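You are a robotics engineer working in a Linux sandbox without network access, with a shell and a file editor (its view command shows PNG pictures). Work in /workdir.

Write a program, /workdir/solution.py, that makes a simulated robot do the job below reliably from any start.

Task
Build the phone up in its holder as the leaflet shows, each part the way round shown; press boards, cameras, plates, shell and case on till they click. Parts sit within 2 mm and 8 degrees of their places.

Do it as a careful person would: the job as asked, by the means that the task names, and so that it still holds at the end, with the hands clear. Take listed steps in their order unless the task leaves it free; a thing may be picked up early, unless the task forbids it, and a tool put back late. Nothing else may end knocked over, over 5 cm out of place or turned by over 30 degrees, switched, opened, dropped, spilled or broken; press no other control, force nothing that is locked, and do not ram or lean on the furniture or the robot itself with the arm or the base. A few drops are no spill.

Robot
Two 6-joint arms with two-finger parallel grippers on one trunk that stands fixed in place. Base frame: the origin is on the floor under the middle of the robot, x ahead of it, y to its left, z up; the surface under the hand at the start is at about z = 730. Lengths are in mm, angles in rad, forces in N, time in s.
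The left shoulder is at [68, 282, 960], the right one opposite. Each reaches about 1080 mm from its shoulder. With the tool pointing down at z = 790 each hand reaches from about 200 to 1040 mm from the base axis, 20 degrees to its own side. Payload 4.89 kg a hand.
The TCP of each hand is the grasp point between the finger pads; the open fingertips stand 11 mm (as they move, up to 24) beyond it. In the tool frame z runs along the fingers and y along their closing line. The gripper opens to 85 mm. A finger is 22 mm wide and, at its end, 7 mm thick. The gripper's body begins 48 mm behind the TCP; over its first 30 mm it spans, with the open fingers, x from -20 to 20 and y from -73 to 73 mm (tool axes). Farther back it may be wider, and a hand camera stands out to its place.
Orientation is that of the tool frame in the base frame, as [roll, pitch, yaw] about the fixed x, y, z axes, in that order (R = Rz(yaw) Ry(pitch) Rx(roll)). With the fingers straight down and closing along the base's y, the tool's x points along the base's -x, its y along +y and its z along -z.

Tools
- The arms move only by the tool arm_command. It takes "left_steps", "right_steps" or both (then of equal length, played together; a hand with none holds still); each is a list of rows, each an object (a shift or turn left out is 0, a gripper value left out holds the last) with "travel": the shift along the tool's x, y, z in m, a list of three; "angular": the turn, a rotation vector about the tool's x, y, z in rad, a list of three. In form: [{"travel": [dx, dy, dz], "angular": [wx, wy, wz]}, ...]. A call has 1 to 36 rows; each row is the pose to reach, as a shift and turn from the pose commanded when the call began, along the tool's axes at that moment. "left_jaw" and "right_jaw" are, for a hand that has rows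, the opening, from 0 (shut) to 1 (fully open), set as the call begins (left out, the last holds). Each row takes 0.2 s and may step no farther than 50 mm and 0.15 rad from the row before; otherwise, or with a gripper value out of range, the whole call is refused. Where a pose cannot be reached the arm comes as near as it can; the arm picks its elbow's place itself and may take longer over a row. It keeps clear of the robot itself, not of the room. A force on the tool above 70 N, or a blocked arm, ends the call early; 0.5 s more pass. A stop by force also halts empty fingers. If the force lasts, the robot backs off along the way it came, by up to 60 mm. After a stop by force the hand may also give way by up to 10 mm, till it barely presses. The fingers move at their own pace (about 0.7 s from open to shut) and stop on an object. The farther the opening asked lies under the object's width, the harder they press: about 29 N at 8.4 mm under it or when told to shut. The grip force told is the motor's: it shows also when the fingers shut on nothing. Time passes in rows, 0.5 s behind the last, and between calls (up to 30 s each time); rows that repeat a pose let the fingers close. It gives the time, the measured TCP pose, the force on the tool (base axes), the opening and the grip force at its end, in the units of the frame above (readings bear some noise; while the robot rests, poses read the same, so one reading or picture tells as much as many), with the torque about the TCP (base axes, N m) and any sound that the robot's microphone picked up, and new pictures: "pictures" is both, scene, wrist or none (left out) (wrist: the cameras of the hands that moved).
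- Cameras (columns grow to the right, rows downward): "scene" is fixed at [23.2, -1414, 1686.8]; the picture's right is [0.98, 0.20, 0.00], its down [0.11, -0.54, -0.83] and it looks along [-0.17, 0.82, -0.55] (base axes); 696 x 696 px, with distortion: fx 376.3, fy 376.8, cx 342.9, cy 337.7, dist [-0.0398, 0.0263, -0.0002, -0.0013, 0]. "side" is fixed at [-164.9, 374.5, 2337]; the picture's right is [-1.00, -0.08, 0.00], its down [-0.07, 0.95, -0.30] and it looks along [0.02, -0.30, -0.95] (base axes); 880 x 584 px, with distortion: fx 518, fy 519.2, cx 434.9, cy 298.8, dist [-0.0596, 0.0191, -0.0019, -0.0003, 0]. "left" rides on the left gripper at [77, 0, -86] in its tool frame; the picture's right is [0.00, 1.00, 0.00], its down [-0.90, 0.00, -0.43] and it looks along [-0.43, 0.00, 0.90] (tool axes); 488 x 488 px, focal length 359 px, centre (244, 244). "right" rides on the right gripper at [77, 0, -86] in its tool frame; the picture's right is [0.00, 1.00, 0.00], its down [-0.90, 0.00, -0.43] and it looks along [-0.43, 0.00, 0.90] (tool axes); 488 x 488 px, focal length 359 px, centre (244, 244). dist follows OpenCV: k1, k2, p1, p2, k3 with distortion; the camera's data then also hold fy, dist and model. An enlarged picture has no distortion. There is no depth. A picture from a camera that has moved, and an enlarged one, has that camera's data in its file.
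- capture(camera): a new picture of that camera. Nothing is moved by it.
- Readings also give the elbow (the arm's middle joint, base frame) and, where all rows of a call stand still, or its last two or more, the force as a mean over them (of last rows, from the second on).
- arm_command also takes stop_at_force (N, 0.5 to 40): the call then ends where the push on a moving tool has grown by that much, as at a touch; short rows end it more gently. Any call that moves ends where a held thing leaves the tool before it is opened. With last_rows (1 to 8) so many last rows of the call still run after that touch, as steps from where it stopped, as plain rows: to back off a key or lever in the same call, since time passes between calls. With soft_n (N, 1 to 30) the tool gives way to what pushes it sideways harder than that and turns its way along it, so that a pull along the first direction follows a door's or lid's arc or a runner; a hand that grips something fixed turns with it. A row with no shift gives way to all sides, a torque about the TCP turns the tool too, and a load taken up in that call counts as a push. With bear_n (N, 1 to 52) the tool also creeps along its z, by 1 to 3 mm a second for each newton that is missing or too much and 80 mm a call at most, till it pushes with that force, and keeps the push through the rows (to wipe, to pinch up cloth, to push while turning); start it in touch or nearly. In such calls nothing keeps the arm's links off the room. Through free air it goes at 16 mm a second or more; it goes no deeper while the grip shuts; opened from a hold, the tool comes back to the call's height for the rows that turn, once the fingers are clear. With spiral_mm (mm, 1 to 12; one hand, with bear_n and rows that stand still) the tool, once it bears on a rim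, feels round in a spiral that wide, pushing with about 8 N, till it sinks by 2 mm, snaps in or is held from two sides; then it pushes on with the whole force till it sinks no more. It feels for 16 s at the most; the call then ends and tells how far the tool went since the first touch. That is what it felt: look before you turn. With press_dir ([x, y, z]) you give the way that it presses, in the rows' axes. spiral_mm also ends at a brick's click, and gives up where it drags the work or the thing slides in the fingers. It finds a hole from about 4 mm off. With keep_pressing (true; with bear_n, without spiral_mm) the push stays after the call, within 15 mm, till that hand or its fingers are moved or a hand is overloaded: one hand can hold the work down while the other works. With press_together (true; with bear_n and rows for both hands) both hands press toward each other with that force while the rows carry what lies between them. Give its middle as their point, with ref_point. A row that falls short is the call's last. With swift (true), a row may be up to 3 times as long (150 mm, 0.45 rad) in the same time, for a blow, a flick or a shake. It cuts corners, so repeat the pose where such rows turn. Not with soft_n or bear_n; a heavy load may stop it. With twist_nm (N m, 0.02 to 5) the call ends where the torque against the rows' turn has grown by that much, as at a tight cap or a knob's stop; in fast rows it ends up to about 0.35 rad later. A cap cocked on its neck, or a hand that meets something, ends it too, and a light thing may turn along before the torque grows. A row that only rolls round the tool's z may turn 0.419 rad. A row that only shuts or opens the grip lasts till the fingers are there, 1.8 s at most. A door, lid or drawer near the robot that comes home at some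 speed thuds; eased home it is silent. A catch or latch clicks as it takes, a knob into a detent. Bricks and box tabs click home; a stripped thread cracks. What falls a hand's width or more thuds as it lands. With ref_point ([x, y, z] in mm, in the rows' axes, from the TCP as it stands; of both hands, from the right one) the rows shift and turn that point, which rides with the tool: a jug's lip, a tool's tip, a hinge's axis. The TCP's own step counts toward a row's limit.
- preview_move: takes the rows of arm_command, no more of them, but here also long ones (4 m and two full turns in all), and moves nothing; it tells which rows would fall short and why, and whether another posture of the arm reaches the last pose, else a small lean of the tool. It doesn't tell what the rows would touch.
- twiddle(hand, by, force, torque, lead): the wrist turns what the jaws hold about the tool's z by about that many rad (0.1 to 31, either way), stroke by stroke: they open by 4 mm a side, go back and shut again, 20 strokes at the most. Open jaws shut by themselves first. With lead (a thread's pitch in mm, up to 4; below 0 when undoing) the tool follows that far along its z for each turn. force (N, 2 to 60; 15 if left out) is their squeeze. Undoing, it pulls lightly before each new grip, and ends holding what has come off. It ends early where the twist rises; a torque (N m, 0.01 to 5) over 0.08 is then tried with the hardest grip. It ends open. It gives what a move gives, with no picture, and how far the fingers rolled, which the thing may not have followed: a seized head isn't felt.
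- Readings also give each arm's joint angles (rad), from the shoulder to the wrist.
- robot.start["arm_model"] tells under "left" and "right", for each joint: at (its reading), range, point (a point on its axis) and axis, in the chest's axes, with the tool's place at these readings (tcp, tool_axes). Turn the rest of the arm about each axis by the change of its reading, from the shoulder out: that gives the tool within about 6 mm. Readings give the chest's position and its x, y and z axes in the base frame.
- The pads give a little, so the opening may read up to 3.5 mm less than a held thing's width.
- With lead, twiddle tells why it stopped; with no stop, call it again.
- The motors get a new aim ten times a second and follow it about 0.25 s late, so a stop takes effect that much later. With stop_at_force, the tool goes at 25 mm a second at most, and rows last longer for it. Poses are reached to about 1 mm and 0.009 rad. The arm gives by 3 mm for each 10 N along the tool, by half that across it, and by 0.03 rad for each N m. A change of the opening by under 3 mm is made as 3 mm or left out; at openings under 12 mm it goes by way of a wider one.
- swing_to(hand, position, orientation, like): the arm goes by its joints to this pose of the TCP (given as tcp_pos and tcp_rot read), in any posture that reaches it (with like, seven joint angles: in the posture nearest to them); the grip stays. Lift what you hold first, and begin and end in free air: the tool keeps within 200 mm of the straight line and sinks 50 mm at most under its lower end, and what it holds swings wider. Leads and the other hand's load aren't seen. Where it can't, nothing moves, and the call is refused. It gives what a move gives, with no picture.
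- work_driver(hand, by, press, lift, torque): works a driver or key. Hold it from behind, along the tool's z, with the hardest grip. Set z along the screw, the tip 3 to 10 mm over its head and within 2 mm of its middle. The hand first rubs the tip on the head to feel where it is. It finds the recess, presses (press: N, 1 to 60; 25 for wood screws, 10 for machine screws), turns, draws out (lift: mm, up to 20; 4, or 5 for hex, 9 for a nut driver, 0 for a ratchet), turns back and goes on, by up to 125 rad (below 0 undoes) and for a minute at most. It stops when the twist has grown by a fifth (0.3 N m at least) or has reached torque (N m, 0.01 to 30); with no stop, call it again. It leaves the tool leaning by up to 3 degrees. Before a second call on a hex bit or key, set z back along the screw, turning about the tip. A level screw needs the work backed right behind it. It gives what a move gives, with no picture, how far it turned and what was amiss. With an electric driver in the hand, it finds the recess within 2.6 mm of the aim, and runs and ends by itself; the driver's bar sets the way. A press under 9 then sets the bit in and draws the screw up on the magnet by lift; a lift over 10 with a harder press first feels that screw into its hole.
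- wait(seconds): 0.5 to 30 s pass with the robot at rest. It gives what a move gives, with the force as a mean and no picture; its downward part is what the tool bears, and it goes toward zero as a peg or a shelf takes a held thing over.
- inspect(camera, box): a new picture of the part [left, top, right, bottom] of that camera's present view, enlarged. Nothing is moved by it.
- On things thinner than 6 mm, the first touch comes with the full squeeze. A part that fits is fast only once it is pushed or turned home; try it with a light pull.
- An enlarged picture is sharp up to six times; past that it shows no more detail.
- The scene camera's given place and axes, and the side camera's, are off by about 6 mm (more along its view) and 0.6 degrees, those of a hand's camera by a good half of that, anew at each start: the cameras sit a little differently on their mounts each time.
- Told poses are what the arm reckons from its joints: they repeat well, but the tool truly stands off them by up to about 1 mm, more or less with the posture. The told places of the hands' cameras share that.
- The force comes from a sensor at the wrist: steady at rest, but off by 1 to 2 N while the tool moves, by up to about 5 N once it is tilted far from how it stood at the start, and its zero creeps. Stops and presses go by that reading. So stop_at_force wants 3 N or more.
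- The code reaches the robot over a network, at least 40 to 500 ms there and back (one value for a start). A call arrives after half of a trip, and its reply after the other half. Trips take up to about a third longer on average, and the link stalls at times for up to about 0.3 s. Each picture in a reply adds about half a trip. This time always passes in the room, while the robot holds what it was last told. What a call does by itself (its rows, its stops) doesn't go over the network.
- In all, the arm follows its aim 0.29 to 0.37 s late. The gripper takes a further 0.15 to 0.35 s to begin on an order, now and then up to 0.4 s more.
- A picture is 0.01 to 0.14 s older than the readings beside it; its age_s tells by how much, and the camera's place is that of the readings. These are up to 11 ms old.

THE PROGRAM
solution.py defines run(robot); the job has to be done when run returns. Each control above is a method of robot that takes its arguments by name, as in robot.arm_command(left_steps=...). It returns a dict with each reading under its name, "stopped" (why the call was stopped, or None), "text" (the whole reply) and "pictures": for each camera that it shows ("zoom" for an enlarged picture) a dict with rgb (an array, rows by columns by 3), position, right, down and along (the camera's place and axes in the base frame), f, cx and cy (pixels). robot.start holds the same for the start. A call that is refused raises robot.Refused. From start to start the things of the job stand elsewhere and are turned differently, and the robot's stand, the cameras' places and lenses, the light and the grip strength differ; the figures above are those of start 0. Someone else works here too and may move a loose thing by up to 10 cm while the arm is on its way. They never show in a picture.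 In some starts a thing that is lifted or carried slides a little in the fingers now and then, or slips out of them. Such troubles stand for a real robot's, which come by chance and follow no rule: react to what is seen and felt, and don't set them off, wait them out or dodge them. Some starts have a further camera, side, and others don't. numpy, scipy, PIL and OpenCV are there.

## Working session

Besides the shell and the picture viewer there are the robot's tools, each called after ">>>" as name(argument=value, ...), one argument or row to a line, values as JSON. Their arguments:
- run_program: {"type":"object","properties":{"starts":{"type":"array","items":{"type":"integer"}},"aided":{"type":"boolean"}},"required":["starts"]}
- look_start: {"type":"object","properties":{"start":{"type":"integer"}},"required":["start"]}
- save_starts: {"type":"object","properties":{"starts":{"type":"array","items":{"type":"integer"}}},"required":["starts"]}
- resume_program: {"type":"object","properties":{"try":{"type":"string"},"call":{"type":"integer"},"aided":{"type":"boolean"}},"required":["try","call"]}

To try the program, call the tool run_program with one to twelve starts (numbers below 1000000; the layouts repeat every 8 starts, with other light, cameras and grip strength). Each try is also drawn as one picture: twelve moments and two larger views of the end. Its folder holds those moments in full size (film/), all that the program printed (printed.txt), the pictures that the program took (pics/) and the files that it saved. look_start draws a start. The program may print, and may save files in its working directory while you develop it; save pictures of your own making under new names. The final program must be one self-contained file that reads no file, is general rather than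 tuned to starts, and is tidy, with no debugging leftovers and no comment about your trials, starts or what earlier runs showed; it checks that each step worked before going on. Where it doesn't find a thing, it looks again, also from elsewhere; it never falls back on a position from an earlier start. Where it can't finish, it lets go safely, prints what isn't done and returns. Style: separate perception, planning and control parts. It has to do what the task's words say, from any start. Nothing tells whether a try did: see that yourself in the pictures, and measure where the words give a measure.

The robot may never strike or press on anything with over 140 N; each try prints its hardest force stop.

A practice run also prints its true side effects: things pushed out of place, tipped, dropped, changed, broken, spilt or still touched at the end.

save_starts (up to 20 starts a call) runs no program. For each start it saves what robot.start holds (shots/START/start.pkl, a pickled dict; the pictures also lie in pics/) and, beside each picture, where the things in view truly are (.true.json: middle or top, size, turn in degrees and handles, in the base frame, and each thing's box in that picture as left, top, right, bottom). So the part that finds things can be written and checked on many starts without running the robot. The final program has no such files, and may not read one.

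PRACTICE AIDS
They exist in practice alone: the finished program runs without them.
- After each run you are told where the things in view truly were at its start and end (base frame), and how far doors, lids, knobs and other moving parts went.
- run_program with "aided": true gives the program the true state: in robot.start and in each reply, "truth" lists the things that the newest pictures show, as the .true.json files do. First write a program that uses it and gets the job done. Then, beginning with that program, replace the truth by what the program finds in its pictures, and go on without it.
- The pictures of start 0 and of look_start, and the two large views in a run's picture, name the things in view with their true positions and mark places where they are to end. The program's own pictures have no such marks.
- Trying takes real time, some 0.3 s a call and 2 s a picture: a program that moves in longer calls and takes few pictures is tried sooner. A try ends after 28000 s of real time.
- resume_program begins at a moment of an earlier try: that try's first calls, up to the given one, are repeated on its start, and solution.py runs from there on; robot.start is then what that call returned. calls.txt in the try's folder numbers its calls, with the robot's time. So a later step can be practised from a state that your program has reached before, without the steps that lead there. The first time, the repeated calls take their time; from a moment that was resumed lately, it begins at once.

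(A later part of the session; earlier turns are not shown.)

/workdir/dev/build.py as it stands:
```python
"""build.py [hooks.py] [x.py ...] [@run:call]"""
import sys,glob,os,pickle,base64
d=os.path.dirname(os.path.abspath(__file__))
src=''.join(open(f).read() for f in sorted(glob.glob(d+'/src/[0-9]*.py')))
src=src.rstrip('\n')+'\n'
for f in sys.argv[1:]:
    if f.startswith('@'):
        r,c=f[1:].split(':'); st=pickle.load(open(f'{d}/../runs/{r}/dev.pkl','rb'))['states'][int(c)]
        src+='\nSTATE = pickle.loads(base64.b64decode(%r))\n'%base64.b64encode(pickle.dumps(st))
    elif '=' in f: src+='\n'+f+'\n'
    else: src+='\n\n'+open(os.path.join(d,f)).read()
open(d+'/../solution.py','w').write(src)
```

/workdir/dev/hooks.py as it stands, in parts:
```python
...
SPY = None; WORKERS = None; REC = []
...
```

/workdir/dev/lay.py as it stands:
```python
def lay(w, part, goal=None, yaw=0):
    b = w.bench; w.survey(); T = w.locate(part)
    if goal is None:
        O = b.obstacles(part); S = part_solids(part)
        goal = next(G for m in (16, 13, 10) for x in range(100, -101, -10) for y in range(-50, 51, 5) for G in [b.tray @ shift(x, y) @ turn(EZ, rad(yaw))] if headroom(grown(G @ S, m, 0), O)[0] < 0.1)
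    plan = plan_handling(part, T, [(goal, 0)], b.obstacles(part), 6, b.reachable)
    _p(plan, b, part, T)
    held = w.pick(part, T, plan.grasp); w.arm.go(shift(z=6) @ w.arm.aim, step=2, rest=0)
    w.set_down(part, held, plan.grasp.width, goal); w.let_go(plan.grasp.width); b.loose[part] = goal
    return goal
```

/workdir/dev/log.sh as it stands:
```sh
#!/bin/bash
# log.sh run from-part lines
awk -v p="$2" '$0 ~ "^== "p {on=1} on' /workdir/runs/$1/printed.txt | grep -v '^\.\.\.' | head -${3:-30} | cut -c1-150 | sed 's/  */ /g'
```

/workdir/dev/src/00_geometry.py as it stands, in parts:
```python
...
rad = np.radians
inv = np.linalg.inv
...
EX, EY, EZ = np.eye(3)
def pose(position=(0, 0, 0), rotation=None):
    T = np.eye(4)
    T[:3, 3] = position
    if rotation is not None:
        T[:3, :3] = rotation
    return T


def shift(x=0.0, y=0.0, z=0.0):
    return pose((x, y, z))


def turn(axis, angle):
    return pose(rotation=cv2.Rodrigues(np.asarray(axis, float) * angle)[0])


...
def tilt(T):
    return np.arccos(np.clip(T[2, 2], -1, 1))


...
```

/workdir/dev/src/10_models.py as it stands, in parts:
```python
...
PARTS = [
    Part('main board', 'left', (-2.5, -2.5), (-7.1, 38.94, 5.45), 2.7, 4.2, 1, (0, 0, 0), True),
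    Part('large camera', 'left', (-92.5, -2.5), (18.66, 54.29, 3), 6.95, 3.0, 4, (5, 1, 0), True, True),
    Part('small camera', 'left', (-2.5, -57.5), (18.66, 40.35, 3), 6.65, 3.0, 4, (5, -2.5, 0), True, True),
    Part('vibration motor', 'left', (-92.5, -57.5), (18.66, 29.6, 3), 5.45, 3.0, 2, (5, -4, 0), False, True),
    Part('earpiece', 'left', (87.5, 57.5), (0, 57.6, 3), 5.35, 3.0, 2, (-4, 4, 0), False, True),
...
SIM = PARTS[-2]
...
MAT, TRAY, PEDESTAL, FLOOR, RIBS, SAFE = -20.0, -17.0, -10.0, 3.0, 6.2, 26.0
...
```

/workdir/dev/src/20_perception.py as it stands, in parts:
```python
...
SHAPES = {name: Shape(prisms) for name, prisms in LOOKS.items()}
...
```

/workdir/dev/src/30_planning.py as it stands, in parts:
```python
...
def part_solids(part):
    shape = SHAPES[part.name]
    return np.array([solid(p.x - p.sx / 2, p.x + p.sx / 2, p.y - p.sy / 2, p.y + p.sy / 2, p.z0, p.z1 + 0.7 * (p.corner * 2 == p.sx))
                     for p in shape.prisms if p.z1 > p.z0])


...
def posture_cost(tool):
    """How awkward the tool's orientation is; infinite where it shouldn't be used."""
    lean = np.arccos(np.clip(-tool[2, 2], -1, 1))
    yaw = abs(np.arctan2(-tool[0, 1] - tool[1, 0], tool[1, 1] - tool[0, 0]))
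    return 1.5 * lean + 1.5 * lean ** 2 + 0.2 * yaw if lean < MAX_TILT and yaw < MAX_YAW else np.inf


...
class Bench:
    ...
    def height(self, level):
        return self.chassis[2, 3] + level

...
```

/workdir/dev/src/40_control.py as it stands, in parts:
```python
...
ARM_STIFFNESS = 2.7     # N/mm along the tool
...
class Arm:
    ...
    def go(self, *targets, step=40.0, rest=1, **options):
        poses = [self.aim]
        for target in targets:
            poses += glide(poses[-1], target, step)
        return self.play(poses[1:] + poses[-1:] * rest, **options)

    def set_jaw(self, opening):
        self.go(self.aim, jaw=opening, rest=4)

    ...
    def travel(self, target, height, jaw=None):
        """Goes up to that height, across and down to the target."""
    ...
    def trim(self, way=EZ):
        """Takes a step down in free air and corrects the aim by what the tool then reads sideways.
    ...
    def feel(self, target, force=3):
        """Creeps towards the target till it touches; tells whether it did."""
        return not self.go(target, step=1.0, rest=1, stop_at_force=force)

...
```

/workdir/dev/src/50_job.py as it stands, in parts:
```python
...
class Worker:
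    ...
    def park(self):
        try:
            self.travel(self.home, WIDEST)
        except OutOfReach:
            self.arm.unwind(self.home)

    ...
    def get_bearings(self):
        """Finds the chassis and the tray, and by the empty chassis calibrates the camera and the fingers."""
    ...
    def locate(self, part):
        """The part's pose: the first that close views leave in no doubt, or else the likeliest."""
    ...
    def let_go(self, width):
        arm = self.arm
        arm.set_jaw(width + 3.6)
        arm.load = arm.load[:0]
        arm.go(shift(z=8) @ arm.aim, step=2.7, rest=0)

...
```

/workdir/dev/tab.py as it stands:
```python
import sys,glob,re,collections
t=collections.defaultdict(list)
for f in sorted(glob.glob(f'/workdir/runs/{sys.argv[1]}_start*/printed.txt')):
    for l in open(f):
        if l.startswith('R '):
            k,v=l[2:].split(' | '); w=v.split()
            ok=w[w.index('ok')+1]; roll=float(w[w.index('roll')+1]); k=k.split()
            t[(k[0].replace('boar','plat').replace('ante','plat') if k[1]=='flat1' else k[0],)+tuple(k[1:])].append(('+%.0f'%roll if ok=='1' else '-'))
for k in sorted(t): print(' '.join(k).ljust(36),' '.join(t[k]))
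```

```bash
cd /workdir && bash dev/log.sh 028_start14 "boar" 26 | cut -c1-120; bash dev/log.sh 028_start7 "ante" 30 | cut -c1-120;  cat dev/x7.py | head -70
```

```text
== board shield (call 579, cpu 76)
 #586 measure 0.61/0.61/0.66 [-120.8 0.5 -20.3] [-180. -0.8 0. ]
 #590 measure 0.80/0.80/0.80 [-119.8 0.2 -19.8] [180. 0.9 0. ]
 plan 11.3 w 26.1 bite 0.5 slack 2.5 at [10.5 0. -3.3] pick 1/-20 -> [-138. 255. -9.] 0/-20
 #593 follow 0.12/0.00 [ 2.53 4.22 -0.94] [0.3 0.4 1.2] open 31.6
 #593 T: tcp-aim [-0.17 0.03 0.72] F [0.8 0.2 0.5] open 31.6 
Trying again: the board shield no longer lies where it was.
 #600 measure 0.02/0.02/0.00 [-117.5 -4.1 -11.2] [-180. -0.4 0. ]
 cannot lie there
 #606 measure 0.81/0.81/0.80 [-94.2 -57.2 -20. ] [-179.2 -16.8 -0. ]
 plan 11.4 w 26.1 bite 0.5 slack 2.5 at [10.5 0. -3.3] pick 11/-20 -> [-138. 255. -9.] 0/-20
 #609 follow 0.98/0.52 [-0.12 0.21 0.08] [-0.1 0.3 0.1] open 31.3
 #615 stopped in row 4 (left hand): the held thing left the tool; the commanded pose is now the measured one
 #615 T: tcp-aim [0. 0. 0.] F [ 0.2 -0.1 0.6] open 20.1 stopped in row 4 (left hand): the held thing left the tool; 
Trying again: the fingers did not close on the board shield.
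 #622 measure 0.82/0.82/0.81 [-94.3 -57.3 -20.1] [-179.2 -16.9 -0. ]
 plan 11.4 w 26.1 bite 0.5 slack 2.5 at [-10.5 0. -3.3] pick 11/20 -> [-138. 255. -9.] 0/20
 #625 follow 0.95/0.95 [ 0.14 -0.1 0.03] [-0.2 0.5 0.1] open 31.3
 #631 stopped in row 4 (left hand): the held thing left the tool; the commanded pose is now the measured one
 #631 T: tcp-aim [0. 0. 0.] F [0.8 0.6 0.7] open 20.1 stopped in row 4 (left hand): the held thing left the tool; 
Trying again: the fingers did not close on the board shield.
 #638 measure 0.84/0.84/0.82 [-94.1 -57.3 -19.9] [-179.2 -17. -0. ]
 plan 11.9 w 34.1 bite 0.5 slack 2.5 at [ 0. -10.5 -3.3] pick -79/20 -> [-138. 255. -9.] -90/20
 #641 follow 0.98/0.81 [-0.01 -0.08 -0.06] [ 0.5 0.7 -0.1] open 38.8
 #647 stopped in row 4 (left hand): the held thing left the tool; the commanded pose is now the measured one
 #647 T: tcp-aim [0. 0. 0.] F [0.8 0.4 1.1] open 27.9 stopped in row 4 (left hand): the held thing left the tool; 
== antenna plate (call 832, cpu 114)
 #839 measure 0.60/0.60/0.79 [-106.6 -0.8 -20.5] [179.3 1. -9.1]
 #843 measure 0.85/0.85/0.77 [-114.8 -0.8 -19.3] [180. 1.1 -0. ]
 plan 11.8 w 49.0 bite 0.5 slack 2.5 at [ 0. -10.5 -3.3] pick -89/20 -> [-49. 255. -9.] -90/20
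 #846 follow 0.68/0.63 [0.26 0.41 0.09] [-0.7 -0.6 1.2] open 54.4
 #853 gripped 0.74/0.52 [ 0.07 0.07 -0.02] [-1.7 -0.5 0.4] open 48.8
 #856 in_hand 0.75 open 48.8
 drop 0.0 left 0.4 [1.4 0.7 0.6] [-0.35 -0.26 -0.42]
 #867 measure 0.98/0.98/0.86 [-50.2 255.4 -8.9] [-180. -2.1 0. ]
 plan 5.8 w 18.8 bite 7.6 slack 2.5 at [-9.1 0. -1.5] pick 1/55 -> [-95. -0. 4.] -0/-50
 #871 follow 0.92/0.60 [ 0.39 -0.14 0.37] [ 0.1 -1.2 -0.1] open 23.1
 #876 gripped 0.54/0.49 [-0.01 0.17 0. ] [-0.4 -1.4 -0.1] open 18.4
 #879 in_hand 0.90 open 18.4
 drop 1.7 left 0.7 [-0.4 2.1 0.6] [ 2.35 -0.18 0.46]
 #890 measure 0.28/0.28/0.56 [-106.3 3.6 3.4] [-152.2 0.3 -85.7]
 #896 measure 0.86/0.86/0.64 [-112.3 -2.2 -18.5] [ 0. -0. 5.3]
 plan 10.9 w 49.0 bite 1.9 slack 2.5 at [ 0. 10.5 2.9] pick -85/-20 -> [-49. 255. -10.] 90/-20
 #899 follow 0.79/0.62 [-0.12 0.04 0.18] [0.1 0.2 0.3] open 54.4
 #905 gripped 0.75/0.61 [ 0.04 -0.1 0.29] [-0.1 0.3 0.5] open 48.8
 #909 in_hand 0.83 open 48.8
 drop 0.0 left 1.0 [1. 0.7 1.3] [0.58 0.44 0.96]
 #920 measure 0.90/0.90/0.70 [-48.6 254.9 -9.5] [-0. 0. -0.5]
 plan 3.8 w 18.8 bite 2.9 slack 2.5 at [ 0. 0. -1.9] pick -1/0 -> [ -0. -51. 9.] -0/0
 #923 follow 0.87/0.64 [0.36 0.14 0.06] [-0.3 -0.3 -0. ] open 24.0
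 #926 stopped in row 5 (left hand): the held thing left the tool; the commanded pose is now the measured one
 #928 gripped 0.69/0.51 [ 0.52 -0.09 0.23] [ 1.2 -0.6 -0.2] open 18.4
 #931 in_hand 0.95 open 18.4
 drop 1.5 left -0.1 [0.9 0. 0. ] [0.08 0.08 1.43]
 #942 in_place 0.90/0.90/0.67 [-0.1 0.07 1. ] [-0. -0. -0.]
 touch 1.40 0
import random
TN = {'battery': 'lithium battery', 'SIM carrier': 'sim carrier'}
def tz(part):
    t = SPY.truth.get(TN.get(part.name, part.name)) or {}
    for k in ('middle', 'centre', 'center', 'position', 'top'):
        if k in t: return t[k][2]
    return float('nan')
def trial(w, part, T, axis, pitch, preload, under, flat=True):
    arm, b, shape = w.arm, w.bench, SHAPES[part.name]
    body = part_solids(part)[0]; half = np.diag(body)[:3]; width = 2 * half[axis]
    closing = np.eye(3)[axis]
    R = min((pose(rotation=np.c_[np.cross(EZ, s * closing), s * closing, -EZ]) for s in (1, -1)), key=lambda R: posture_cost(T @ R, b.chassis))
    p = rad(pitch); t = 2 * half[2]
    mid = (t / np.tan(abs(p)) - t * np.tan(abs(p))) / 2 if pitch else 0
    tips = R @ shift(-np.sign(p) * mid, 0, 0 if flat else 2.1) @ turn(EY, p) @ shift(np.sign(p) * 11)
    tool = T @ tips @ inv(arm.tips(width))
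    w.travel(shift(z=9) @ tool, width + 4); arm.trim()
    arm.look(apply(T, shape.middle), shape.radius + 5); z0 = tz(part)
    if flat:
        arm.go(shift(z=2.4) @ tool, step=2.2, rest=0); arm.feel(shift(z=-2) @ tool)
    else: arm.lower(tool)
    touch = arm.tcp[2, 3] - tool[2, 3]; t0 = arm.aim
    if preload: arm.go(shift(z=-preload / ARM_STIFFNESS) @ t0, step=3)
    f = arm.force[2]
    arm.set_jaw(width - under); o1 = arm.opening - width; g1 = SPY.last.get(arm.side + '_gripper_force')
    if preload: arm.go(t0, step=3, rest=2)
    arm.go(shift(z=5) @ t0, step=2, rest=1); o2 = arm.opening - width
    if under < 5: arm.set_jaw(width - 6)
    o3 = arm.opening - width
    held = inv(tool) @ T
    v = arm.look(apply(arm.tcp @ held, shape.middle), shape.radius + 5); dz = tz(part) - z0
    s, _ = _ag(part, v, arm.tcp @ held, arm.tcp); x = untwist(inv(arm.tcp) @ placed(s.pose @ inv(arm.tcp @ held), (0, 0, 0)) @ placed(arm.tcp, (0, 0, 0)))
    print('R %s flat%d ax%d p%d pre%d un%.1f | touch %.1f F %.0f open %.1f %.1f %.1f G %s dz %.1f ok %d roll %.1f e %.2f #%d' % (part.name[:4], flat, axis, pitch, preload, under, touch, f, o1, o2, o3, g1, dz, o3 > -4 and dz > 3, np.degrees(angle_between(s.pose, arm.tcp @ held)), s.edges, SPY.n))
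    arm.go(shift(z=0.8) @ t0, step=2, rest=1); w.let_go(width)
_src = {}
def _ag(*a):
    import io, contextlib
    with contextlib.redirect_stdout(io.StringIO()): return as_gripped(*a)
def series(w, part, T, options, flat=True):
    for o in options:
        try:
            w.bench.loose[part] = T; T = w.locate(part)
            if tilt(T) > rad(3) or (T[2, 3] < w.bench.height(-14)) != flat: print('series ends'); return
            trial(w, part, T, *o, flat)
        except Trouble as t: print(t); w.let_go(40)
def laid(w, part):
    for _ in range(3):
        try: return lay(w, part, yaw=10)
        except Trouble as t: print(t); w.let_go(40)
def experiment(workers, fitted):
    rnd = random.Random(int(SPY.start['left_tcp_pos'][0] * 10)); PN = {p.name: p for p in PARTS}
    for side in ('right', 'left'):
        w = workers[side]; w.get_bearings()
        part = SIM if side == 'right' else PN[rnd.choice(['antenna plate', 'board shield', 'main board', 'charging board'])]
        try:
            if side == 'left':
                w.survey(); series(w, PN['antenna plate'], w.locate(PN['antenna plate']), [(1, 0, 0, u) for u in (1.5, 6) * 3], False)
            opts = [(1, p, pre, u) for p in (0, 20) for pre in (0, 8, 17) for u in (1.5, 6)]; rnd.shuffle(opts)
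            T = laid(w, part)
            if T is not None: series(w, part, T, opts)
        except (Trouble, StopIteration) as t: print('gave up', t)
        w.park()
```

```bash
cd /workdir && sed -n '611,616p' runs/028_start14/calls.txt | cut -c1-260; ls runs/028_start14 | head; python dev/tab.py 024 2>/dev/null | head -40; grep -h "^R " runs/024_start*/printed.txt | grep "p20 pre8" | head -14 | cut -c1-130
```

```text
611 985.5 s arm_command
612 987.3 s arm_command
613 988.4 s arm_command
614 990.3 s arm_command
615 992.0 s arm_command
616 994.2 s arm_command
calls.txt
dev.pkl
film
film.png
pics
printed.txt
solution.py
SIM flat1 ax1 p0 pre0 un1.5          - - - - - - - -
SIM flat1 ax1 p0 pre0 un6.0          - - - - - - -
SIM flat1 ax1 p0 pre17 un1.5         - - - - - - - -
SIM flat1 ax1 p0 pre17 un6.0         - - - - - - - -
SIM flat1 ax1 p0 pre8 un1.5          - - - - - - -
SIM flat1 ax1 p0 pre8 un6.0          - - - - - - - -
SIM flat1 ax1 p20 pre0 un1.5         +1 +1 +0 +2 +2 +2 +1
SIM flat1 ax1 p20 pre0 un6.0         +1 +2 +0 +1 +1 +2 +1 +0
SIM flat1 ax1 p20 pre17 un1.5        +2 +1 +1 +1 +3 - +1 +0
SIM flat1 ax1 p20 pre17 un6.0        +2 +1 +1 +0 +1 +0 +1 +2
SIM flat1 ax1 p20 pre8 un1.5         +2 +0 +1 +1 +1 +2 +1 +0
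SIM flat1 ax1 p20 pre8 un6.0         +2 +0 +1 +1 +1 +1 +1
ante flat0 ax1 p0 pre0 un1.5         +3 +1 +1 +1 +2 +1 +0 +1 +2 +2 +1 +2 +0 +1 +2 +2 +8 +2
ante flat0 ax1 p0 pre0 un6.0         +12 +2 +2 +0 +1 +2 +1 +1 +1 +10 +2 +2 +1 +11 +8 +5 +1
char flat1 ax1 p0 pre0 un1.5         +0
char flat1 ax1 p0 pre0 un6.0         +1
char flat1 ax1 p0 pre17 un1.5        +1
char flat1 ax1 p0 pre17 un6.0        +1
char flat1 ax1 p0 pre8 un1.5         +1
char flat1 ax1 p0 pre8 un6.0         +1
char flat1 ax1 p20 pre0 un1.5        +2
char flat1 ax1 p20 pre0 un6.0        +0
char flat1 ax1 p20 pre17 un1.5       +2
char flat1 ax1 p20 pre17 un6.0       +1
char flat1 ax1 p20 pre8 un1.5        +2
char flat1 ax1 p20 pre8 un6.0        +1
plat flat1 ax1 p0 pre0 un1.5         - - - - - - -
plat flat1 ax1 p0 pre0 un6.0         - - - - - - -
plat flat1 ax1 p0 pre17 un1.5        - - - - - - -
plat flat1 ax1 p0 pre17 un6.0        - - - - - - -
plat flat1 ax1 p0 pre8 un1.5         - - - - - - -
plat flat1 ax1 p0 pre8 un6.0         - - - - - - -
plat flat1 ax1 p20 pre0 un1.5        +0 +1 +2 +2 +1 +0 -
plat flat1 ax1 p20 pre0 un6.0        +1 +2 +2 +1 - +0 +1
plat flat1 ax1 p20 pre17 un1.5       - +0 +2 +2 - +2 +1
plat flat1 ax1 p20 pre17 un6.0       +0 +0 +1 - +1 +2 +1
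plat flat1 ax1 p20 pre8 un1.5        +1 +0 +1 +1 +0 +2 +1
plat flat1 ax1 p20 pre8 un6.0        +1 +5 +1 +1 +1 +0 +1
R SIM  flat1 ax1 p20 pre8 un6.0 | touch 0.2 F 8 open 0.1 0.1 0.1 G 18.2 dz 6.0 ok 1 roll 2.2 e 0.59 #76
R SIM  flat1 ax1 p20 pre8 un1.5 | touch 0.1 F 7 open 0.1 0.1 -0.2 G 29.2 dz 5.0 ok 1 roll 1.7 e 0.60 #95
R boar flat1 ax1 p20 pre8 un6.0 | touch -0.2 F 8 open -0.6 -0.6 -0.6 G 16.1 dz 5.0 ok 1 roll 0.6 e 0.80 #480
R boar flat1 ax1 p20 pre8 un1.5 | touch -0.2 F 8 open -0.3 -0.3 -0.3 G 3.9 dz 5.0 ok 1 roll 1.1 e 0.80 #499
R SIM  flat1 ax1 p20 pre8 un1.5 | touch 0.0 F 10 open 0.1 0.1 0.1 G 3.6 dz 5.0 ok 1 roll 0.5 e 0.62 #130
R SIM  flat1 ax1 p20 pre8 un6.0 | touch 0.0 F 10 open 0.1 0.1 0.1 G 22.0 dz 5.0 ok 1 roll 0.5 e 0.65 #271
R char flat1 ax1 p20 pre8 un1.5 | touch -0.2 F 8 open 0.0 0.0 -0.5 G 3.3 dz 5.0 ok 1 roll 1.8 e 0.65 #475
R char flat1 ax1 p20 pre8 un6.0 | touch -0.2 F 8 open -0.5 -0.5 -0.5 G 21.6 dz 6.0 ok 1 roll 1.4 e 0.56 #583
R SIM  flat1 ax1 p20 pre8 un1.5 | touch 0.3 F 9 open 0.2 0.2 0.2 G 4.4 dz 5.0 ok 1 roll 0.8 e 0.66 #96
R SIM  flat1 ax1 p20 pre8 un6.0 | touch 0.3 F 8 open 0.2 0.2 0.2 G 24.9 dz 5.0 ok 1 roll 0.6 e 0.65 #239
R ante flat1 ax1 p20 pre8 un1.5 | touch -0.1 F 8 open -0.8 -0.8 -0.8 G 12.9 dz 5.0 ok 1 roll 0.3 e 0.75 #415
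R ante flat1 ax1 p20 pre8 un6.0 | touch -0.4 F 7 open -0.4 -0.4 -0.4 G 24.5 dz 6.0 ok 1 roll 4.7 e 0.72 #507
R SIM  flat1 ax1 p20 pre8 un1.5 | touch -0.1 F 9 open 0.0 0.0 0.0 G 18.6 dz 5.0 ok 1 roll 1.4 e 0.65 #167
R ante flat1 ax1 p20 pre8 un6.0 | touch -0.5 F 10 open -0.8 -0.8 -0.8 G 19.7 dz 4.0 ok 1 roll 1.1 e 0.73 #480
```

```bash
cd /workdir
cat > dev/x9.py <<'EOF'
import random
def trial(w, part, T, axis, pitch, preload, under, order):
    arm, b, shape = w.arm, w.bench, SHAPES[part.name]
    body = part_solids(part)[0]; half = np.diag(body)[:3]; width = 2 * half[axis]
    closing = np.eye(3)[axis]
    R = min((pose(rotation=np.c_[np.cross(EZ, s * closing), s * closing, -EZ]) for s in (1, -1)), key=lambda R: posture_cost(T @ R))
    p = rad(pitch)
    tips = R @ turn(EY, p) @ shift(np.sign(p) * 11)
    tool = T @ tips @ inv(arm.tips(width))
    w.travel(shift(z=9) @ tool, width + 4); arm.trim()
    arm.go(shift(z=2.4) @ tool, step=2.2, rest=0); arm.feel(shift(z=-3) @ tool)
    touch = arm.tcp[2, 3] - tool[2, 3]; t0 = arm.aim
    if preload: arm.go(shift(z=-preload / ARM_STIFFNESS) @ t0, step=3)
    f = arm.force[2]; sunk = arm.tcp[2, 3] - tool[2, 3]
    arm.set_jaw(width - under); o1 = arm.opening - width; g1 = SPY.last.get(arm.side + '_gripper_force'); f1 = arm.force
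    if order == 'both': arm.go(t0, step=3, rest=3, jaw=width - 6)
    elif order == 'swift': arm.go(shift(z=5) @ t0, step=20, rest=2)
    else: arm.go(t0, step=3, rest=2)
    o2 = arm.opening - width
    arm.go(shift(z=5) @ t0, step=2, rest=1); o3 = arm.opening - width
    arm.set_jaw(width - 6); o4 = arm.opening - width
    print('R %s ax%d p%d pre%d un%.1f %s | touch %.1f sunk %.1f F %.0f %s G %s open %.1f %.1f %.1f %.1f ok %d #%d' % (part.name[:4], axis, pitch, preload, under, order, touch, sunk, f, f1.round(), g1, o1, o2, o3, o4, o4 > -4, SPY.n))
    if o4 > -4: arm.go(shift(z=0.8) @ t0, step=2, rest=1)
    w.let_go(width)
def series(w, part, T, options):
    for o in options:
        try:
            w.bench.loose[part] = T; T = w.locate(part)
            if tilt(T) > rad(3) or T[2, 3] > w.bench.height(-18.5): print('series ends', T[2, 3] - w.bench.height(0)); return
            trial(w, part, T, *o)
        except Trouble as t: print(t); w.let_go(40)
def laid(w, part, y):
    for _ in range(4):
        try: return lay(w, part, w.bench.chassis @ shift(-110, y, MAT))
        except Trouble as t: print(t); w.let_go(40)
def experiment(workers, fitted):
    rnd = random.Random(int(SPY.start['left_tcp_pos'][0] * 10)); PN = {p.name: p for p in PARTS}
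    for side in ('right', 'left'):
        w = workers[side]; w.get_bearings()
        part = SIM if side == 'right' else PN['board shield']
        try:
            if side == 'left': opts = [(1, p, pre, u, 'plain') for p in (12, 20, 35) for pre in (0, 8, 15) for u in (0.8, 6)] + [(1, 20, pre, 1.5, o) for pre in (8, 15) for o in ('both', 'swift')]
            else: opts = [(1, 20, pre, 1.5, o) for pre in (0, 8) for o in ('both', 'plain')] * 2
            rnd.shuffle(opts)
            T = laid(w, part, 40 * w.sign)
            if T is not None: series(w, part, T, opts)
        except (Trouble, StopIteration) as t: print('gave up', t)
        w.park()
EOF
python dev/build.py hooks.py lay.py x9.py; bash dev/log.sh 028_start4 "vibr" 16 | cut -c1-140; bash dev/log.sh 028_start4 "SIM" 12 | cut -c1-140; grep -n -B12 -A3 "GAVE UP the left" runs/028_start2/printed.txt | cut -c1-170
```

```text
== vibration motor (call 263, cpu 47)
 #270 measure 0.62/0.44/0.86 [-139.9 139.9 -10.7] [ 0. -0. -0.3]
 plan 5.6 w 7.1 bite 2.9 slack 2.5 at [4.7 0. 2.5] pick -0/0 -> [19. 30. 3.] -0/0
 #273 follow 0.66/0.76 [-0.68 0.1 0.03] [-0.1 0.1 0.2] open 11.9
 #278 gripped 0.54/0.37 [0.38 0.01 0.11] [ 0.1 -0.1 -0.3] open 7.3
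 #281 in_hand 0.90 open 7.3
 drop 5.2 left -0.1 [ 0.1 -0.7 1.2] [-0.55 0.04 5.13]
 #292 in_place 0.63/0.30/0.87 [-0.09 -0.04 1.69] [-0.1 -0.2 0.2]
 #292 measure 0.99/0.00/0.84 seat [-1.83 -0.05 2.03] [ -0.3 113.1 0.3]
 cannot lie there
 #295 left hand out of reach, approached as far as the arm can: row 5 (row 5: joint 3 at its end (1 is at the shoulder); short by 10.0 mm an
 #297 left hand out of reach, approached as far as the arm can: row 2 (row 2: joint 3 at its end (1 is at the shoulder); short by 7.0 mm and
 #297 T: tcp-aim [0. 0. 0.] F [-1.6 0. 2. ] open 85.0 
Trying again: the left arm did not get where it was sent.
 #304 measure 0.53/0.23/0.55 [-172.6 119.5 -10.4] [-139.1 -11.5 99.7]
 #308 measure 0.33/0.00/0.97 [-215.7 84.9 -22.6] [69.2 69.4 69.4]
== SIM carrier (call 1332, cpu 209)
 #1339 measure 0.79/0.79/0.79 [-105.4 -0.1 -14. ] [ 0. 180. -0.]
 #1345 measure 0.91/0.91/0.87 [-105.5 -0.2 -14.7] [ -0. -173.6 -0.4]
 plan 8.2 w 14.3 bite 5.7 slack 2.5 at [-1.4 0. -2.3] pick -0/-44 -> [-135. -1. -9.] -90/55
 #1351 follow 0.97/0.80 [ 2.06 -0.01 2.46] [-0. -0.4 0. ] open 18.9
 #1351 T: tcp-aim [ 0.05 -0.15 -0.48] F [-1.7 -1. 0.7] open 18.9 
Trying again: the SIM carrier no longer lies where it was.
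 #1358 measure 0.88/0.88/0.93 [-105.7 -0.1 -14.7] [ 0.1 -173.5 -0.4]
 plan 9.7 w 14.3 bite 5.7 slack 2.5 at [-0.7 0. -3.3] pick -0/-49 -> [-134. 0. -9.] 0/50
 #1362 follow 0.93/0.72 [ 1.74 -0.14 2.55] [-0.2 -0.6 0.1] open 19.6
 #1362 T: tcp-aim [ 0.04 -0.15 -0.46] F [-1.8 -0.3 1.6] open 19.6 
Trying again: the SIM carrier no longer lies where it was.
127- #440 gripped 0.90/0.72 [-0.03 -0.23  0.15] [ 0.3 -0.2  0.1] open 50.8
128- #443 in_hand 0.93  open 50.8
129-  drop 2.4 left 0.5 [-0.1  0.  -0.4] [-0.01 -0.03  2.85]
130- #454 in_place 0.87/0.91/0.90 [0.01 0.1  0.26] [ 0.1 -1.4 -0.1]
131-  touch 0.10 0
132-  press 6 0.10 0
133-== flip board shield
134- #469 measure 0.87/0.87/0.96 [ 39.9 194.8 -10.2] [ 0. -0. -0.]
135- plan 7.9 w 34.1 bite 7.0 slack 2.5 at [ 0.  -0.7  2.9] pick 90/55 -> [-95.  -0.  -7.] -0/-50
136-  #479 T: tcp-aim [0. 0. 0.] F [ -1.1 -12.8  49.6] open 39.3 
137-flip: the left arm did not get where it was sent
138-  #483 T: tcp-aim [0. 0. 0.] F [-0.2  0.1 -1.4] open 85.2 
139:GAVE UP the left arm did not get where it was sent
140-== flip antenna plate
141- #490 measure 0.94/0.94/0.91 [-31.2 255.2 -10.3] [-0.  -0.   0.1]
142- plan 6.0 w 18.8 bite 7.1 slack 2.5 at [-9.1  0.   2.9] pick 0/55 -> [-95.   0.   4.] -0/-50
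```

>>> run_program(
  starts=[0,6],
  aided=true,
)

```text
start 0: the program ran to its end; ended at 979 s after 612 calls; force stops 0; side effects: none; picture: runs/029_start0/film.png
truly, at the start (base frame, mm): vibration motor middle [440.0, 140.0, 743.0], turned -90.0 degrees; earpiece middle [583.0, 247.0, 736.0], turned -97.0 degrees; loudspeaker middle [481.0, 217.0, 736.0], turned -92.0 degrees; lithium battery middle [630.0, -165.0, 743.0], turned -90.0 degrees; sim carrier middle [630.0, -250.0, 741.0], turned -90.0 degrees; main board middle [530.0, 195.0, 741.0], turned -90.0 degrees; board shield middle [602.0, 197.0, 739.0], turned -95.0 degrees; large camera middle [440.0, 195.0, 744.0], turned -90.0 degrees; small camera middle [530.0, 140.0, 743.0], turned -90.0 degrees; charging board middle [606.0, 156.0, 739.0], turned -92.0 degrees; antenna plate middle [530.0, 255.0, 741.0], turned -90.0 degrees; rear shell middle [440.0, -200.0, 743.0], turned -90.0 degrees; bumper case middle [536.0, -212.0, 745.0], turned -96.0 degrees; precision driver middle [626.0, 351.0, 795.0], turned -90.0 degrees; precision driver middle [626.0, 387.0, 795.0], turned -90.0 degrees; precision driver middle [662.0, 351.0, 795.0], turned -90.0 degrees
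truly, at the end (base frame, mm): vibration motor middle [440.0, 140.0, 743.0], turned -90.0 degrees; earpiece middle [583.0, 247.0, 736.0], turned -97.0 degrees; loudspeaker middle [481.0, 217.0, 736.0], turned -92.0 degrees; lithium battery middle [630.0, -165.0, 743.0], turned -90.0 degrees; sim carrier middle [469.0, -37.0, 731.0], turned -90.0 degrees; main board middle [530.0, 195.0, 741.0], turned -90.0 degrees; board shield middle [463.0, 36.0, 731.0], turned -91.0 degrees; large camera middle [440.0, 195.0, 744.0], turned -90.0 degrees; small camera middle [530.0, 140.0, 743.0], turned -90.0 degrees; charging board middle [606.0, 156.0, 739.0], turned -92.0 degrees; antenna plate middle [530.0, 255.0, 741.0], turned -90.0 degrees; rear shell middle [440.0, -200.0, 743.0], turned -90.0 degrees; bumper case middle [536.0, -212.0, 745.0], turned -96.0 degrees; precision driver middle [626.0, 387.0, 795.0], turned -90.0 degrees; precision driver middle [626.0, 423.0, 795.0], turned -90.0 degrees; precision driver middle [626.0, 351.0, 795.0], turned -90.0 degrees
.................................................................................................................................................................................................................................................................................................................................................................................................................................................................................................................................................................................................................................................................................................................................................................................................................................................................................................................................................................................................................................................................................................................................................................................................................................................................................................................................................................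..................................................................................................................................................................................................................................................................................................................................................................................................................................................................................................................................................................................................................................................................................................................................................................................................................................................................................................................................................................................................................................................................................................................................................................................................................................

start 6: the program ran to its end; ended at 952 s after 592 calls; force stops 0; side effects: none; picture: runs/029_start6/film.png
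truly, at the start (base frame, mm): earpiece middle [622.0, 241.0, 736.0], turned 91.0 degrees; loudspeaker middle [445.0, 239.0, 736.0], turned -91.0 degrees; lithium battery middle [630.0, -165.0, 743.0], turned -90.0 degrees; sim carrier middle [632.0, -249.0, 741.0], turned -95.0 degrees; main board middle [539.0, 194.0, 741.0], turned -91.0 degrees; board shield middle [612.0, 195.0, 741.0], turned -91.0 degrees; small camera middle [530.0, 140.0, 743.0], turned -90.0 degrees; charging board middle [620.0, 140.0, 742.0], turned -90.0 degrees; antenna plate middle [530.0, 255.0, 741.0], turned -90.0 degrees; rear shell middle [440.0, -200.0, 743.0], turned -90.0 degrees; bumper case middle [528.0, -204.0, 745.0], turned -86.0 degrees; precision driver middle [626.0, 351.0, 795.0], turned -90.0 degrees; precision driver middle [662.0, 351.0, 795.0], turned -90.0 degrees; precision driver middle [626.0, 387.0, 795.0], turned -90.0 degrees; precision driver middle [662.0, 387.0, 795.0], turned -90.0 degrees; precision driver middle [626.0, 423.0, 795.0], turned -90.0 degrees
truly, at the end (base frame, mm): earpiece middle [622.0, 241.0, 736.0], turned 91.0 degrees; loudspeaker middle [445.0, 239.0, 736.0], turned -91.0 degrees; lithium battery middle [630.0, -165.0, 743.0], turned -90.0 degrees; sim carrier middle [468.0, -38.0, 731.0], turned -90.0 degrees; main board middle [539.0, 194.0, 741.0], turned -91.0 degrees; board shield middle [462.0, 39.0, 731.0], turned -89.0 degrees; small camera middle [530.0, 140.0, 743.0], turned -90.0 degrees; charging board middle [620.0, 140.0, 742.0], turned -90.0 degrees; antenna plate middle [530.0, 255.0, 741.0], turned -90.0 degrees; rear shell middle [440.0, -200.0, 743.0], turned -90.0 degrees; bumper case middle [528.0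, -204.0, 745.0], turned -86.0 degrees; precision driver middle [626.0, 387.0, 795.0], turned -90.0 degrees; precision driver middle [626.0, 423.0, 795.0], turned -90.0 degrees; precision driver middle [626.0, 351.0, 795.0], turned -90.0 degrees; precision driver middle [626.0, 459.0, 795.0], turned -90.0 degrees; spare bit middle [548.0, 393.0, 748.0], turned -90.0 degrees
.......................................................................................................................................................................................................................................................................................................................................................................................................................................................................................................................................................................................................................................................................................................................................................................................................................................................................................................................................................................................................................................................................................................................................................................................................................................................................................................................................................................................................................................................................................................................................................................................................................................................................................................................................................................................................................................................................................................................................................................................................................................................................................................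............................................................................................................................................................................................................................................................................................................................................................................................................................................................................................
```

```bash
cd /workdir && grep -h "^R \|series\|gave" runs/029_start*/printed.txt | sed 's/  */ /g; s/ #.*//; s/^R //; s/ ax1//; s/touch/t/; s/sunk/s/; s/open/o/' | sort | cut -c1-110
```

```text
SIM p20 pre0 un1.5 both | t -0.2 s -0.2 F 0 [ 1. 1. -0.] G 31.1 o 0.0 0.0 0.0 0.0 ok 1
SIM p20 pre0 un1.5 both | t -0.3 s -0.3 F -0 [ 1. 2. -1.] G 18.5 o 0.0 0.0 0.0 0.0 ok 1
SIM p20 pre0 un1.5 both | t 0.0 s 0.0 F 0 [ 0. 1. -0.] G 17.3 o 0.1 0.1 0.1 0.1 ok 1
SIM p20 pre0 un1.5 both | t 0.1 s 0.1 F -0 [-0. 0. -0.] G 16.7 o 0.1 0.1 0.1 0.1 ok 1
SIM p20 pre0 un1.5 plain | t -0.2 s -0.2 F 0 [ 0. 0. -0.] G 17.3 o 0.1 0.1 0.1 0.1 ok 1
SIM p20 pre0 un1.5 plain | t -0.3 s -0.3 F -1 [ 1. 1. -1.] G 19.0 o 0.0 0.0 0.0 0.0 ok 1
SIM p20 pre0 un1.5 plain | t -0.3 s -0.3 F 0 [ 1. 1. -1.] G 30.3 o 0.0 0.0 0.0 0.0 ok 1
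SIM p20 pre0 un1.5 plain | t 0.2 s 0.2 F 0 [-0. 0. -0.] G 18.5 o 0.1 0.1 0.1 0.1 ok 1
SIM p20 pre8 un1.5 both | t -0.2 s -0.3 F 8 [0. 0. 8.] G 4.9 o 0.0 0.0 0.0 0.0 ok 1
SIM p20 pre8 un1.5 both | t -0.3 s -0.4 F 8 [-0. -1. 8.] G 17.0 o 0.0 0.0 0.0 0.0 ok 1
SIM p20 pre8 un1.5 both | t 0.1 s 0.0 F 8 [0. 0. 7.] G 16.0 o 0.1 0.1 0.1 0.1 ok 1
SIM p20 pre8 un1.5 both | t 0.2 s 0.1 F 8 [-2. 0. 9.] G 15.5 o 0.1 0.1 0.1 0.1 ok 1
SIM p20 pre8 un1.5 plain | t -0.2 s -0.3 F 8 [ 1. -1. 7.] G 16.9 o 0.0 0.0 0.0 0.0 ok 1
SIM p20 pre8 un1.5 plain | t -0.4 s -0.5 F 8 [-1. 0. 8.] G 30.7 o 0.0 0.0 0.0 0.0 ok 1
SIM p20 pre8 un1.5 plain | t 0.0 s -0.1 F 8 [-1. -0. 8.] G 4.7 o 0.1 0.1 0.1 0.1 ok 1
SIM p20 pre8 un1.5 plain | t 0.0 s -0.1 F 8 [-2. -0. 8.] G 14.7 o 0.1 0.1 0.1 0.1 ok 1
boar p12 pre0 un0.8 plain | t -0.0 s -0.0 F 0 [ 0. -2. 1.] G 0.9 o -0.6 -0.6 -0.6 -1.0 ok 1
boar p12 pre0 un0.8 plain | t 0.2 s 0.2 F 1 [ 1. -2. 1.] G 0.4 o -0.6 -0.6 -0.6 -5.8 ok 0
boar p12 pre0 un6.0 plain | t -0.1 s -0.1 F 0 [-0. -2. -1.] G 16.2 o -1.0 -1.0 -1.0 -1.0 ok 1
boar p12 pre0 un6.0 plain | t 0.0 s 0.0 F 0 [-0. -1. 0.] G 17.7 o -0.9 -0.9 -0.9 -0.9 ok 1
boar p12 pre15 un0.8 plain | t -0.1 s -0.2 F 13 [-5. 2. 16.] G 3.1 o -0.6 -0.6 -0.6 -0.6 ok 1
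boar p12 pre15 un0.8 plain | t 0.1 s -0.1 F 13 [-2. 1. 16.] G 11.6 o -0.6 -0.1 -0.1 -6.1 ok 0
boar p12 pre15 un6.0 plain | t -0.0 s -0.2 F 12 [-4. 1. 15.] G 18.8 o -0.6 -0.6 -0.6 -0.6 ok 1
boar p12 pre15 un6.0 plain | t 0.1 s -0.1 F 14 [-4. 0. 16.] G 17.2 o -0.6 -0.6 -0.6 -0.6 ok 1
boar p12 pre8 un0.8 plain | t -0.0 s -0.2 F 8 [ 0. -2. 0.] G 2.9 o -0.6 -0.6 -0.6 -0.6 ok 1
boar p12 pre8 un0.8 plain | t 0.0 s 0.0 F 8 [-1. -0. 9.] G 2.6 o -0.6 -0.6 -0.6 -0.6 ok 1
boar p12 pre8 un6.0 plain | t -0.2 s -0.3 F 8 [ 0. -0. 8.] G 16.4 o -1.0 -1.0 -1.0 -1.0 ok 1
boar p12 pre8 un6.0 plain | t 0.1 s 0.0 F 8 [-2. -3. 8.] G 17.1 o -0.9 -0.9 -0.9 -0.9 ok 1
boar p20 pre0 un0.8 plain | t -0.2 s -0.2 F -0 [-0. -2. -0.] G 0.0 o -0.6 -0.6 -0.6 -6.3 ok 0
boar p20 pre0 un0.8 plain | t 0.1 s 0.1 F 0 [-0. -2. 1.] G 0.8 o -0.6 -0.6 -0.6 -0.9 ok 1
boar p20 pre0 un6.0 plain | t -0.2 s -0.2 F -0 [-1. -2. -1.] G 18.2 o -1.0 -1.0 -1.0 -1.0 ok 1
boar p20 pre0 un6.0 plain | t 0.1 s 0.1 F -0 [-0. -2. -0.] G 17.8 o -0.9 -0.9 -0.9 -0.9 ok 1
boar p20 pre15 un0.8 plain | t -0.0 s -0.2 F 14 [-2. -1. 16.] G 2.3 o -0.6 -0.6 -0.6 -0.6 ok 1
boar p20 pre15 un0.8 plain | t -0.1 s -0.3 F 13 [-3. -1. 14.] G 2.2 o -0.6 -0.6 -0.6 -1.0 ok 1
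boar p20 pre15 un1.5 both | t -0.0 s -0.2 F 13 [-2. -1. 13.] G 2.1 o 9.6 -0.6 -0.6 -0.6 ok 1
boar p20 pre15 un1.5 both | t -0.1 s -0.3 F 13 [-2. -1. 16.] G 12.1 o -0.6 -0.6 -0.6 -0.6 ok 1
boar p20 pre15 un1.5 swift | t -0.2 s -0.3 F 13 [ 0. -2. 0.] G 2.9 o -0.6 -0.6 -0.6 -1.0 ok 1
boar p20 pre15 un1.5 swift | t -0.3 s -0.4 F 13 [ 0. -1. 15.] G 28.3 o -0.9 -0.9 -0.9 -5.8 ok 0
boar p20 pre15 un6.0 plain | t -0.0 s -0.2 F 13 [-1. -1. 16.] G 16.1 o -0.6 -0.6 -0.6 -0.6 ok 1
boar p20 pre15 un6.0 plain | t -0.1 s -0.2 F 14 [-2. -3. 16.] G 17.3 o -0.9 -0.9 -0.9 -0.9 ok 1
boar p20 pre8 un0.8 plain | t -0.0 s -0.1 F 9 [-1. -1. 10.] G 4.2 o -0.6 -0.6 -0.6 -0.6 ok 1
boar p20 pre8 un0.8 plain | t -0.1 s -0.2 F 8 [-2. -1. 9.] G 6.5 o -0.6 -0.6 -0.6 -0.6 ok 1
boar p20 pre8 un1.5 both | t -0.1 s -0.2 F 8 [-0. -3. 7.] G 0.1 o -0.9 -0.9 -0.9 -0.9 ok 1
boar p20 pre8 un1.5 both | t 0.1 s -0.0 F 8 [-3. -2. 8.] G 2.4 o -0.6 -0.6 -0.6 -0.6 ok 1
boar p20 pre8 un1.5 swift | t -0.0 s -0.1 F 8 [-0. -2. 0.] G 1.4 o -0.6 -0.6 -0.6 -0.6 ok 1
boar p20 pre8 un1.5 swift | t -0.3 s -0.3 F 8 [-1. -1. 9.] G 4.9 o -0.6 -0.6 -0.6 -1.0 ok 1
boar p20 pre8 un6.0 plain | t -0.0 s -0.2 F 8 [ 0. -1. 7.] G 18.9 o -0.9 -0.9 -0.9 -0.9 ok 1
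boar p20 pre8 un6.0 plain | t -0.1 s -0.2 F 9 [-2. -1. 9.] G 15.6 o -1.0 -1.0 -1.0 -1.0 ok 1
boar p35 pre0 un0.8 plain | t -0.1 s -0.1 F -0 [-0. -4. -0.] G 0.1 o -0.6 -0.6 -0.6 -6.6 ok 0
boar p35 pre0 un0.8 plain | t -0.1 s -0.1 F -0 [-1. -2. 0.] G 0.8 o -0.6 -0.6 -0.6 -0.6 ok 1
boar p35 pre0 un6.0 plain | t -0.2 s -0.2 F 0 [-0. -4. -0.] G 17.2 o -0.9 -0.9 -0.9 -0.9 ok 1
boar p35 pre0 un6.0 plain | t 0.0 s 0.0 F -0 [-1. -2. -1.] G 17.0 o -1.0 -1.0 -1.0 -1.0 ok 1
boar p35 pre15 un0.8 plain | t -0.1 s -0.3 F 16 [-4. -1. 16.] G 3.8 o -0.6 -0.6 -0.6 -0.6 ok 1
boar p35 pre15 un0.8 plain | t -0.4 s -0.5 F 17 [-2. -1. 16.] G 14.7 o -0.6 -0.3 -0.3 -0.6 ok 1
boar p35 pre15 un6.0 plain | t -0.0 s -0.2 F 18 [-2. -3. 17.] G 18.0 o -0.6 -0.6 -0.6 -0.6 ok 1
boar p35 pre15 un6.0 plain | t -0.1 s -0.3 F 14 [-1. -1. 16.] G 16.2 o -0.6 -0.6 -0.6 -0.6 ok 1
boar p35 pre8 un0.8 plain | t -0.2 s -0.3 F 9 [-2. -3. 9.] G 10.6 o -0.3 -0.3 -0.3 -0.3 ok 1
boar p35 pre8 un0.8 plain | t -0.3 s -0.4 F 8 [ 1. -2. 8.] G 3.4 o -0.6 -0.1 -0.1 -0.6 ok 1
boar p35 pre8 un6.0 plain | t -0.1 s -0.2 F 9 [-1. -1. 8.] G 16.3 o -0.6 -0.6 -0.6 -0.6 ok 1
boar p35 pre8 un6.0 plain | t -0.2 s -0.3 F 8 [-2. -3. 9.] G 18.3 o -0.6 -0.6 -0.6 -0.6 ok 1
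```

```bash
cd /workdir && grep -h "measure" runs/029_start0/printed.txt | tail -5 | sed 's/  */ /g'; for s in 1 2 4 7; do echo -n "$s: "; bash dev/log.sh 028_start$s ante 200 | awk '/^== rear/{exit} /measure/{printf "%s ",$6}' | cut -c1-150; echo; done; bash dev/log.sh 028_start4 ante 12 | cut -c1-120; bash dev/log.sh 028_start1 boar 12 | cut -c1-120
```

```text
 #530 measure 0.87/0.87/0.81 [-114.9 37.9 -20.5] [ 0. -0. -0.7]
 #547 measure 0.87/0.87/0.82 [-115.4 37.8 -20.5] [ 0. -0. -0.8]
 #564 measure 0.88/0.88/0.82 [-115.5 37.3 -20.5] [ 0. -0. -0.7]
 #581 measure 0.88/0.88/0.83 [-115.6 37.3 -20.7] [ 0. -0. -0.7]
 #598 measure 0.87/0.87/0.80 [-116.1 37.1 -20.5] [ 0. -0. -0.7]
1: -19.5] -19.1] (left -19.2] (left -19.1] -19. (left -19.1] (left -19.2] (left -19.2] (left -19.1] (left -19.2] (left -19. (left -19.2] (left -19.1] -19

2: -20.8] -19.4] (left -19.6] (left -19.8] -19.6] (left -19.7] (left -19.9] (left -19.6] (left -19.8] -19.7] -19.7] -19.9] (left -19.6] (left -19.5] (lef

4: -18.7] (left -9.5] 

7: -20.5] -19.3] -8.9] 3.4] -18.5] -9.5] (left 

== antenna plate (call 1209, cpu 203)
 #1216 measure 0.90/0.90/0.85 [-135.2 0.2 -18.7] [ 3.4 -3.8 -89.6]
 plan 11.7 w 49.0 bite 1.2 slack 2.5 at [0. 9.8 4.4] pick 0/-30 -> [-49. 255. -10.] 90/-25
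 #1219 follow 0.79/0.67 [0.12 0.08 0.25] [0.7 0.2 0.1] open 54.2
 #1224 stopped in row 5 (left hand): the held thing left the tool; the commanded pose is now the measured one
 #1226 gripped 0.75/0.59 [-0.04 1.13 0.74] [ 0.6 -0.2 0.1] open 48.6
 #1229 in_hand 0.86 open 48.6
 drop 0.0 left 0.6 [ 0.1 -0.6 2.4] [-0.35 0.08 0.56]
 #1240 measure 0.93/0.93/0.89 [-49.7 255.5 -9.5] [-0. -0. -0.4]
 plan 3.8 w 18.8 bite 2.9 slack 2.5 at [ 0. 0. -1.9] pick -1/0 -> [ 0. -51. 9.] -0/0
 #1243 follow 0.90/0.72 [0.38 0.05 0.06] [-0.2 -0.5 0. ] open 24.1
 #1248 gripped 0.70/0.61 [ 0.26 -0.08 0.17] [-1.8 -0.8 -0.1] open 18.5
== board shield (call 575, cpu 88)
 #582 measure 0.90/0.90/0.76 [-135.2 0.7 -20.3] [-0. -0. 0.]
 plan 11.3 w 26.1 bite 0.5 slack 2.5 at [-10.5 0. 4.3] pick 0/20 -> [-139. 255. -10.] 0/20
 #585 follow 0.97/0.94 [-0.14 -0.18 0.1 ] [-0. -0.3 -0. ] open 31.2
 #592 gripped 0.80/0.92 [-0.49 0.03 0.18] [-0. -0.3 -0. ] open 25.6
 #595 in_hand 0.98 open 25.6
 drop 0.0 left 0.2 [-1.1 0.5 0.5] [-0.12 0.24 0.24]
 #606 measure 0.92/0.92/0.87 [-139.1 255.4 -10.3] [-0. -0. -0.1]
 plan 3.8 w 26.1 bite 2.9 slack 2.5 at [ 0. 0. -1.9] pick 0/0 -> [-7. 39. 9.] 0/0
 #609 follow 0.94/0.86 [ 0.22 -0.1 0.03] [ 0.1 -0.2 0. ] open 30.8
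 #614 gripped 0.77/0.80 [ 0.1 -0.02 -0.11] [-0.5 -0.5 -0. ] open 26.0
 DROP at [-139. 255. 29.]
```

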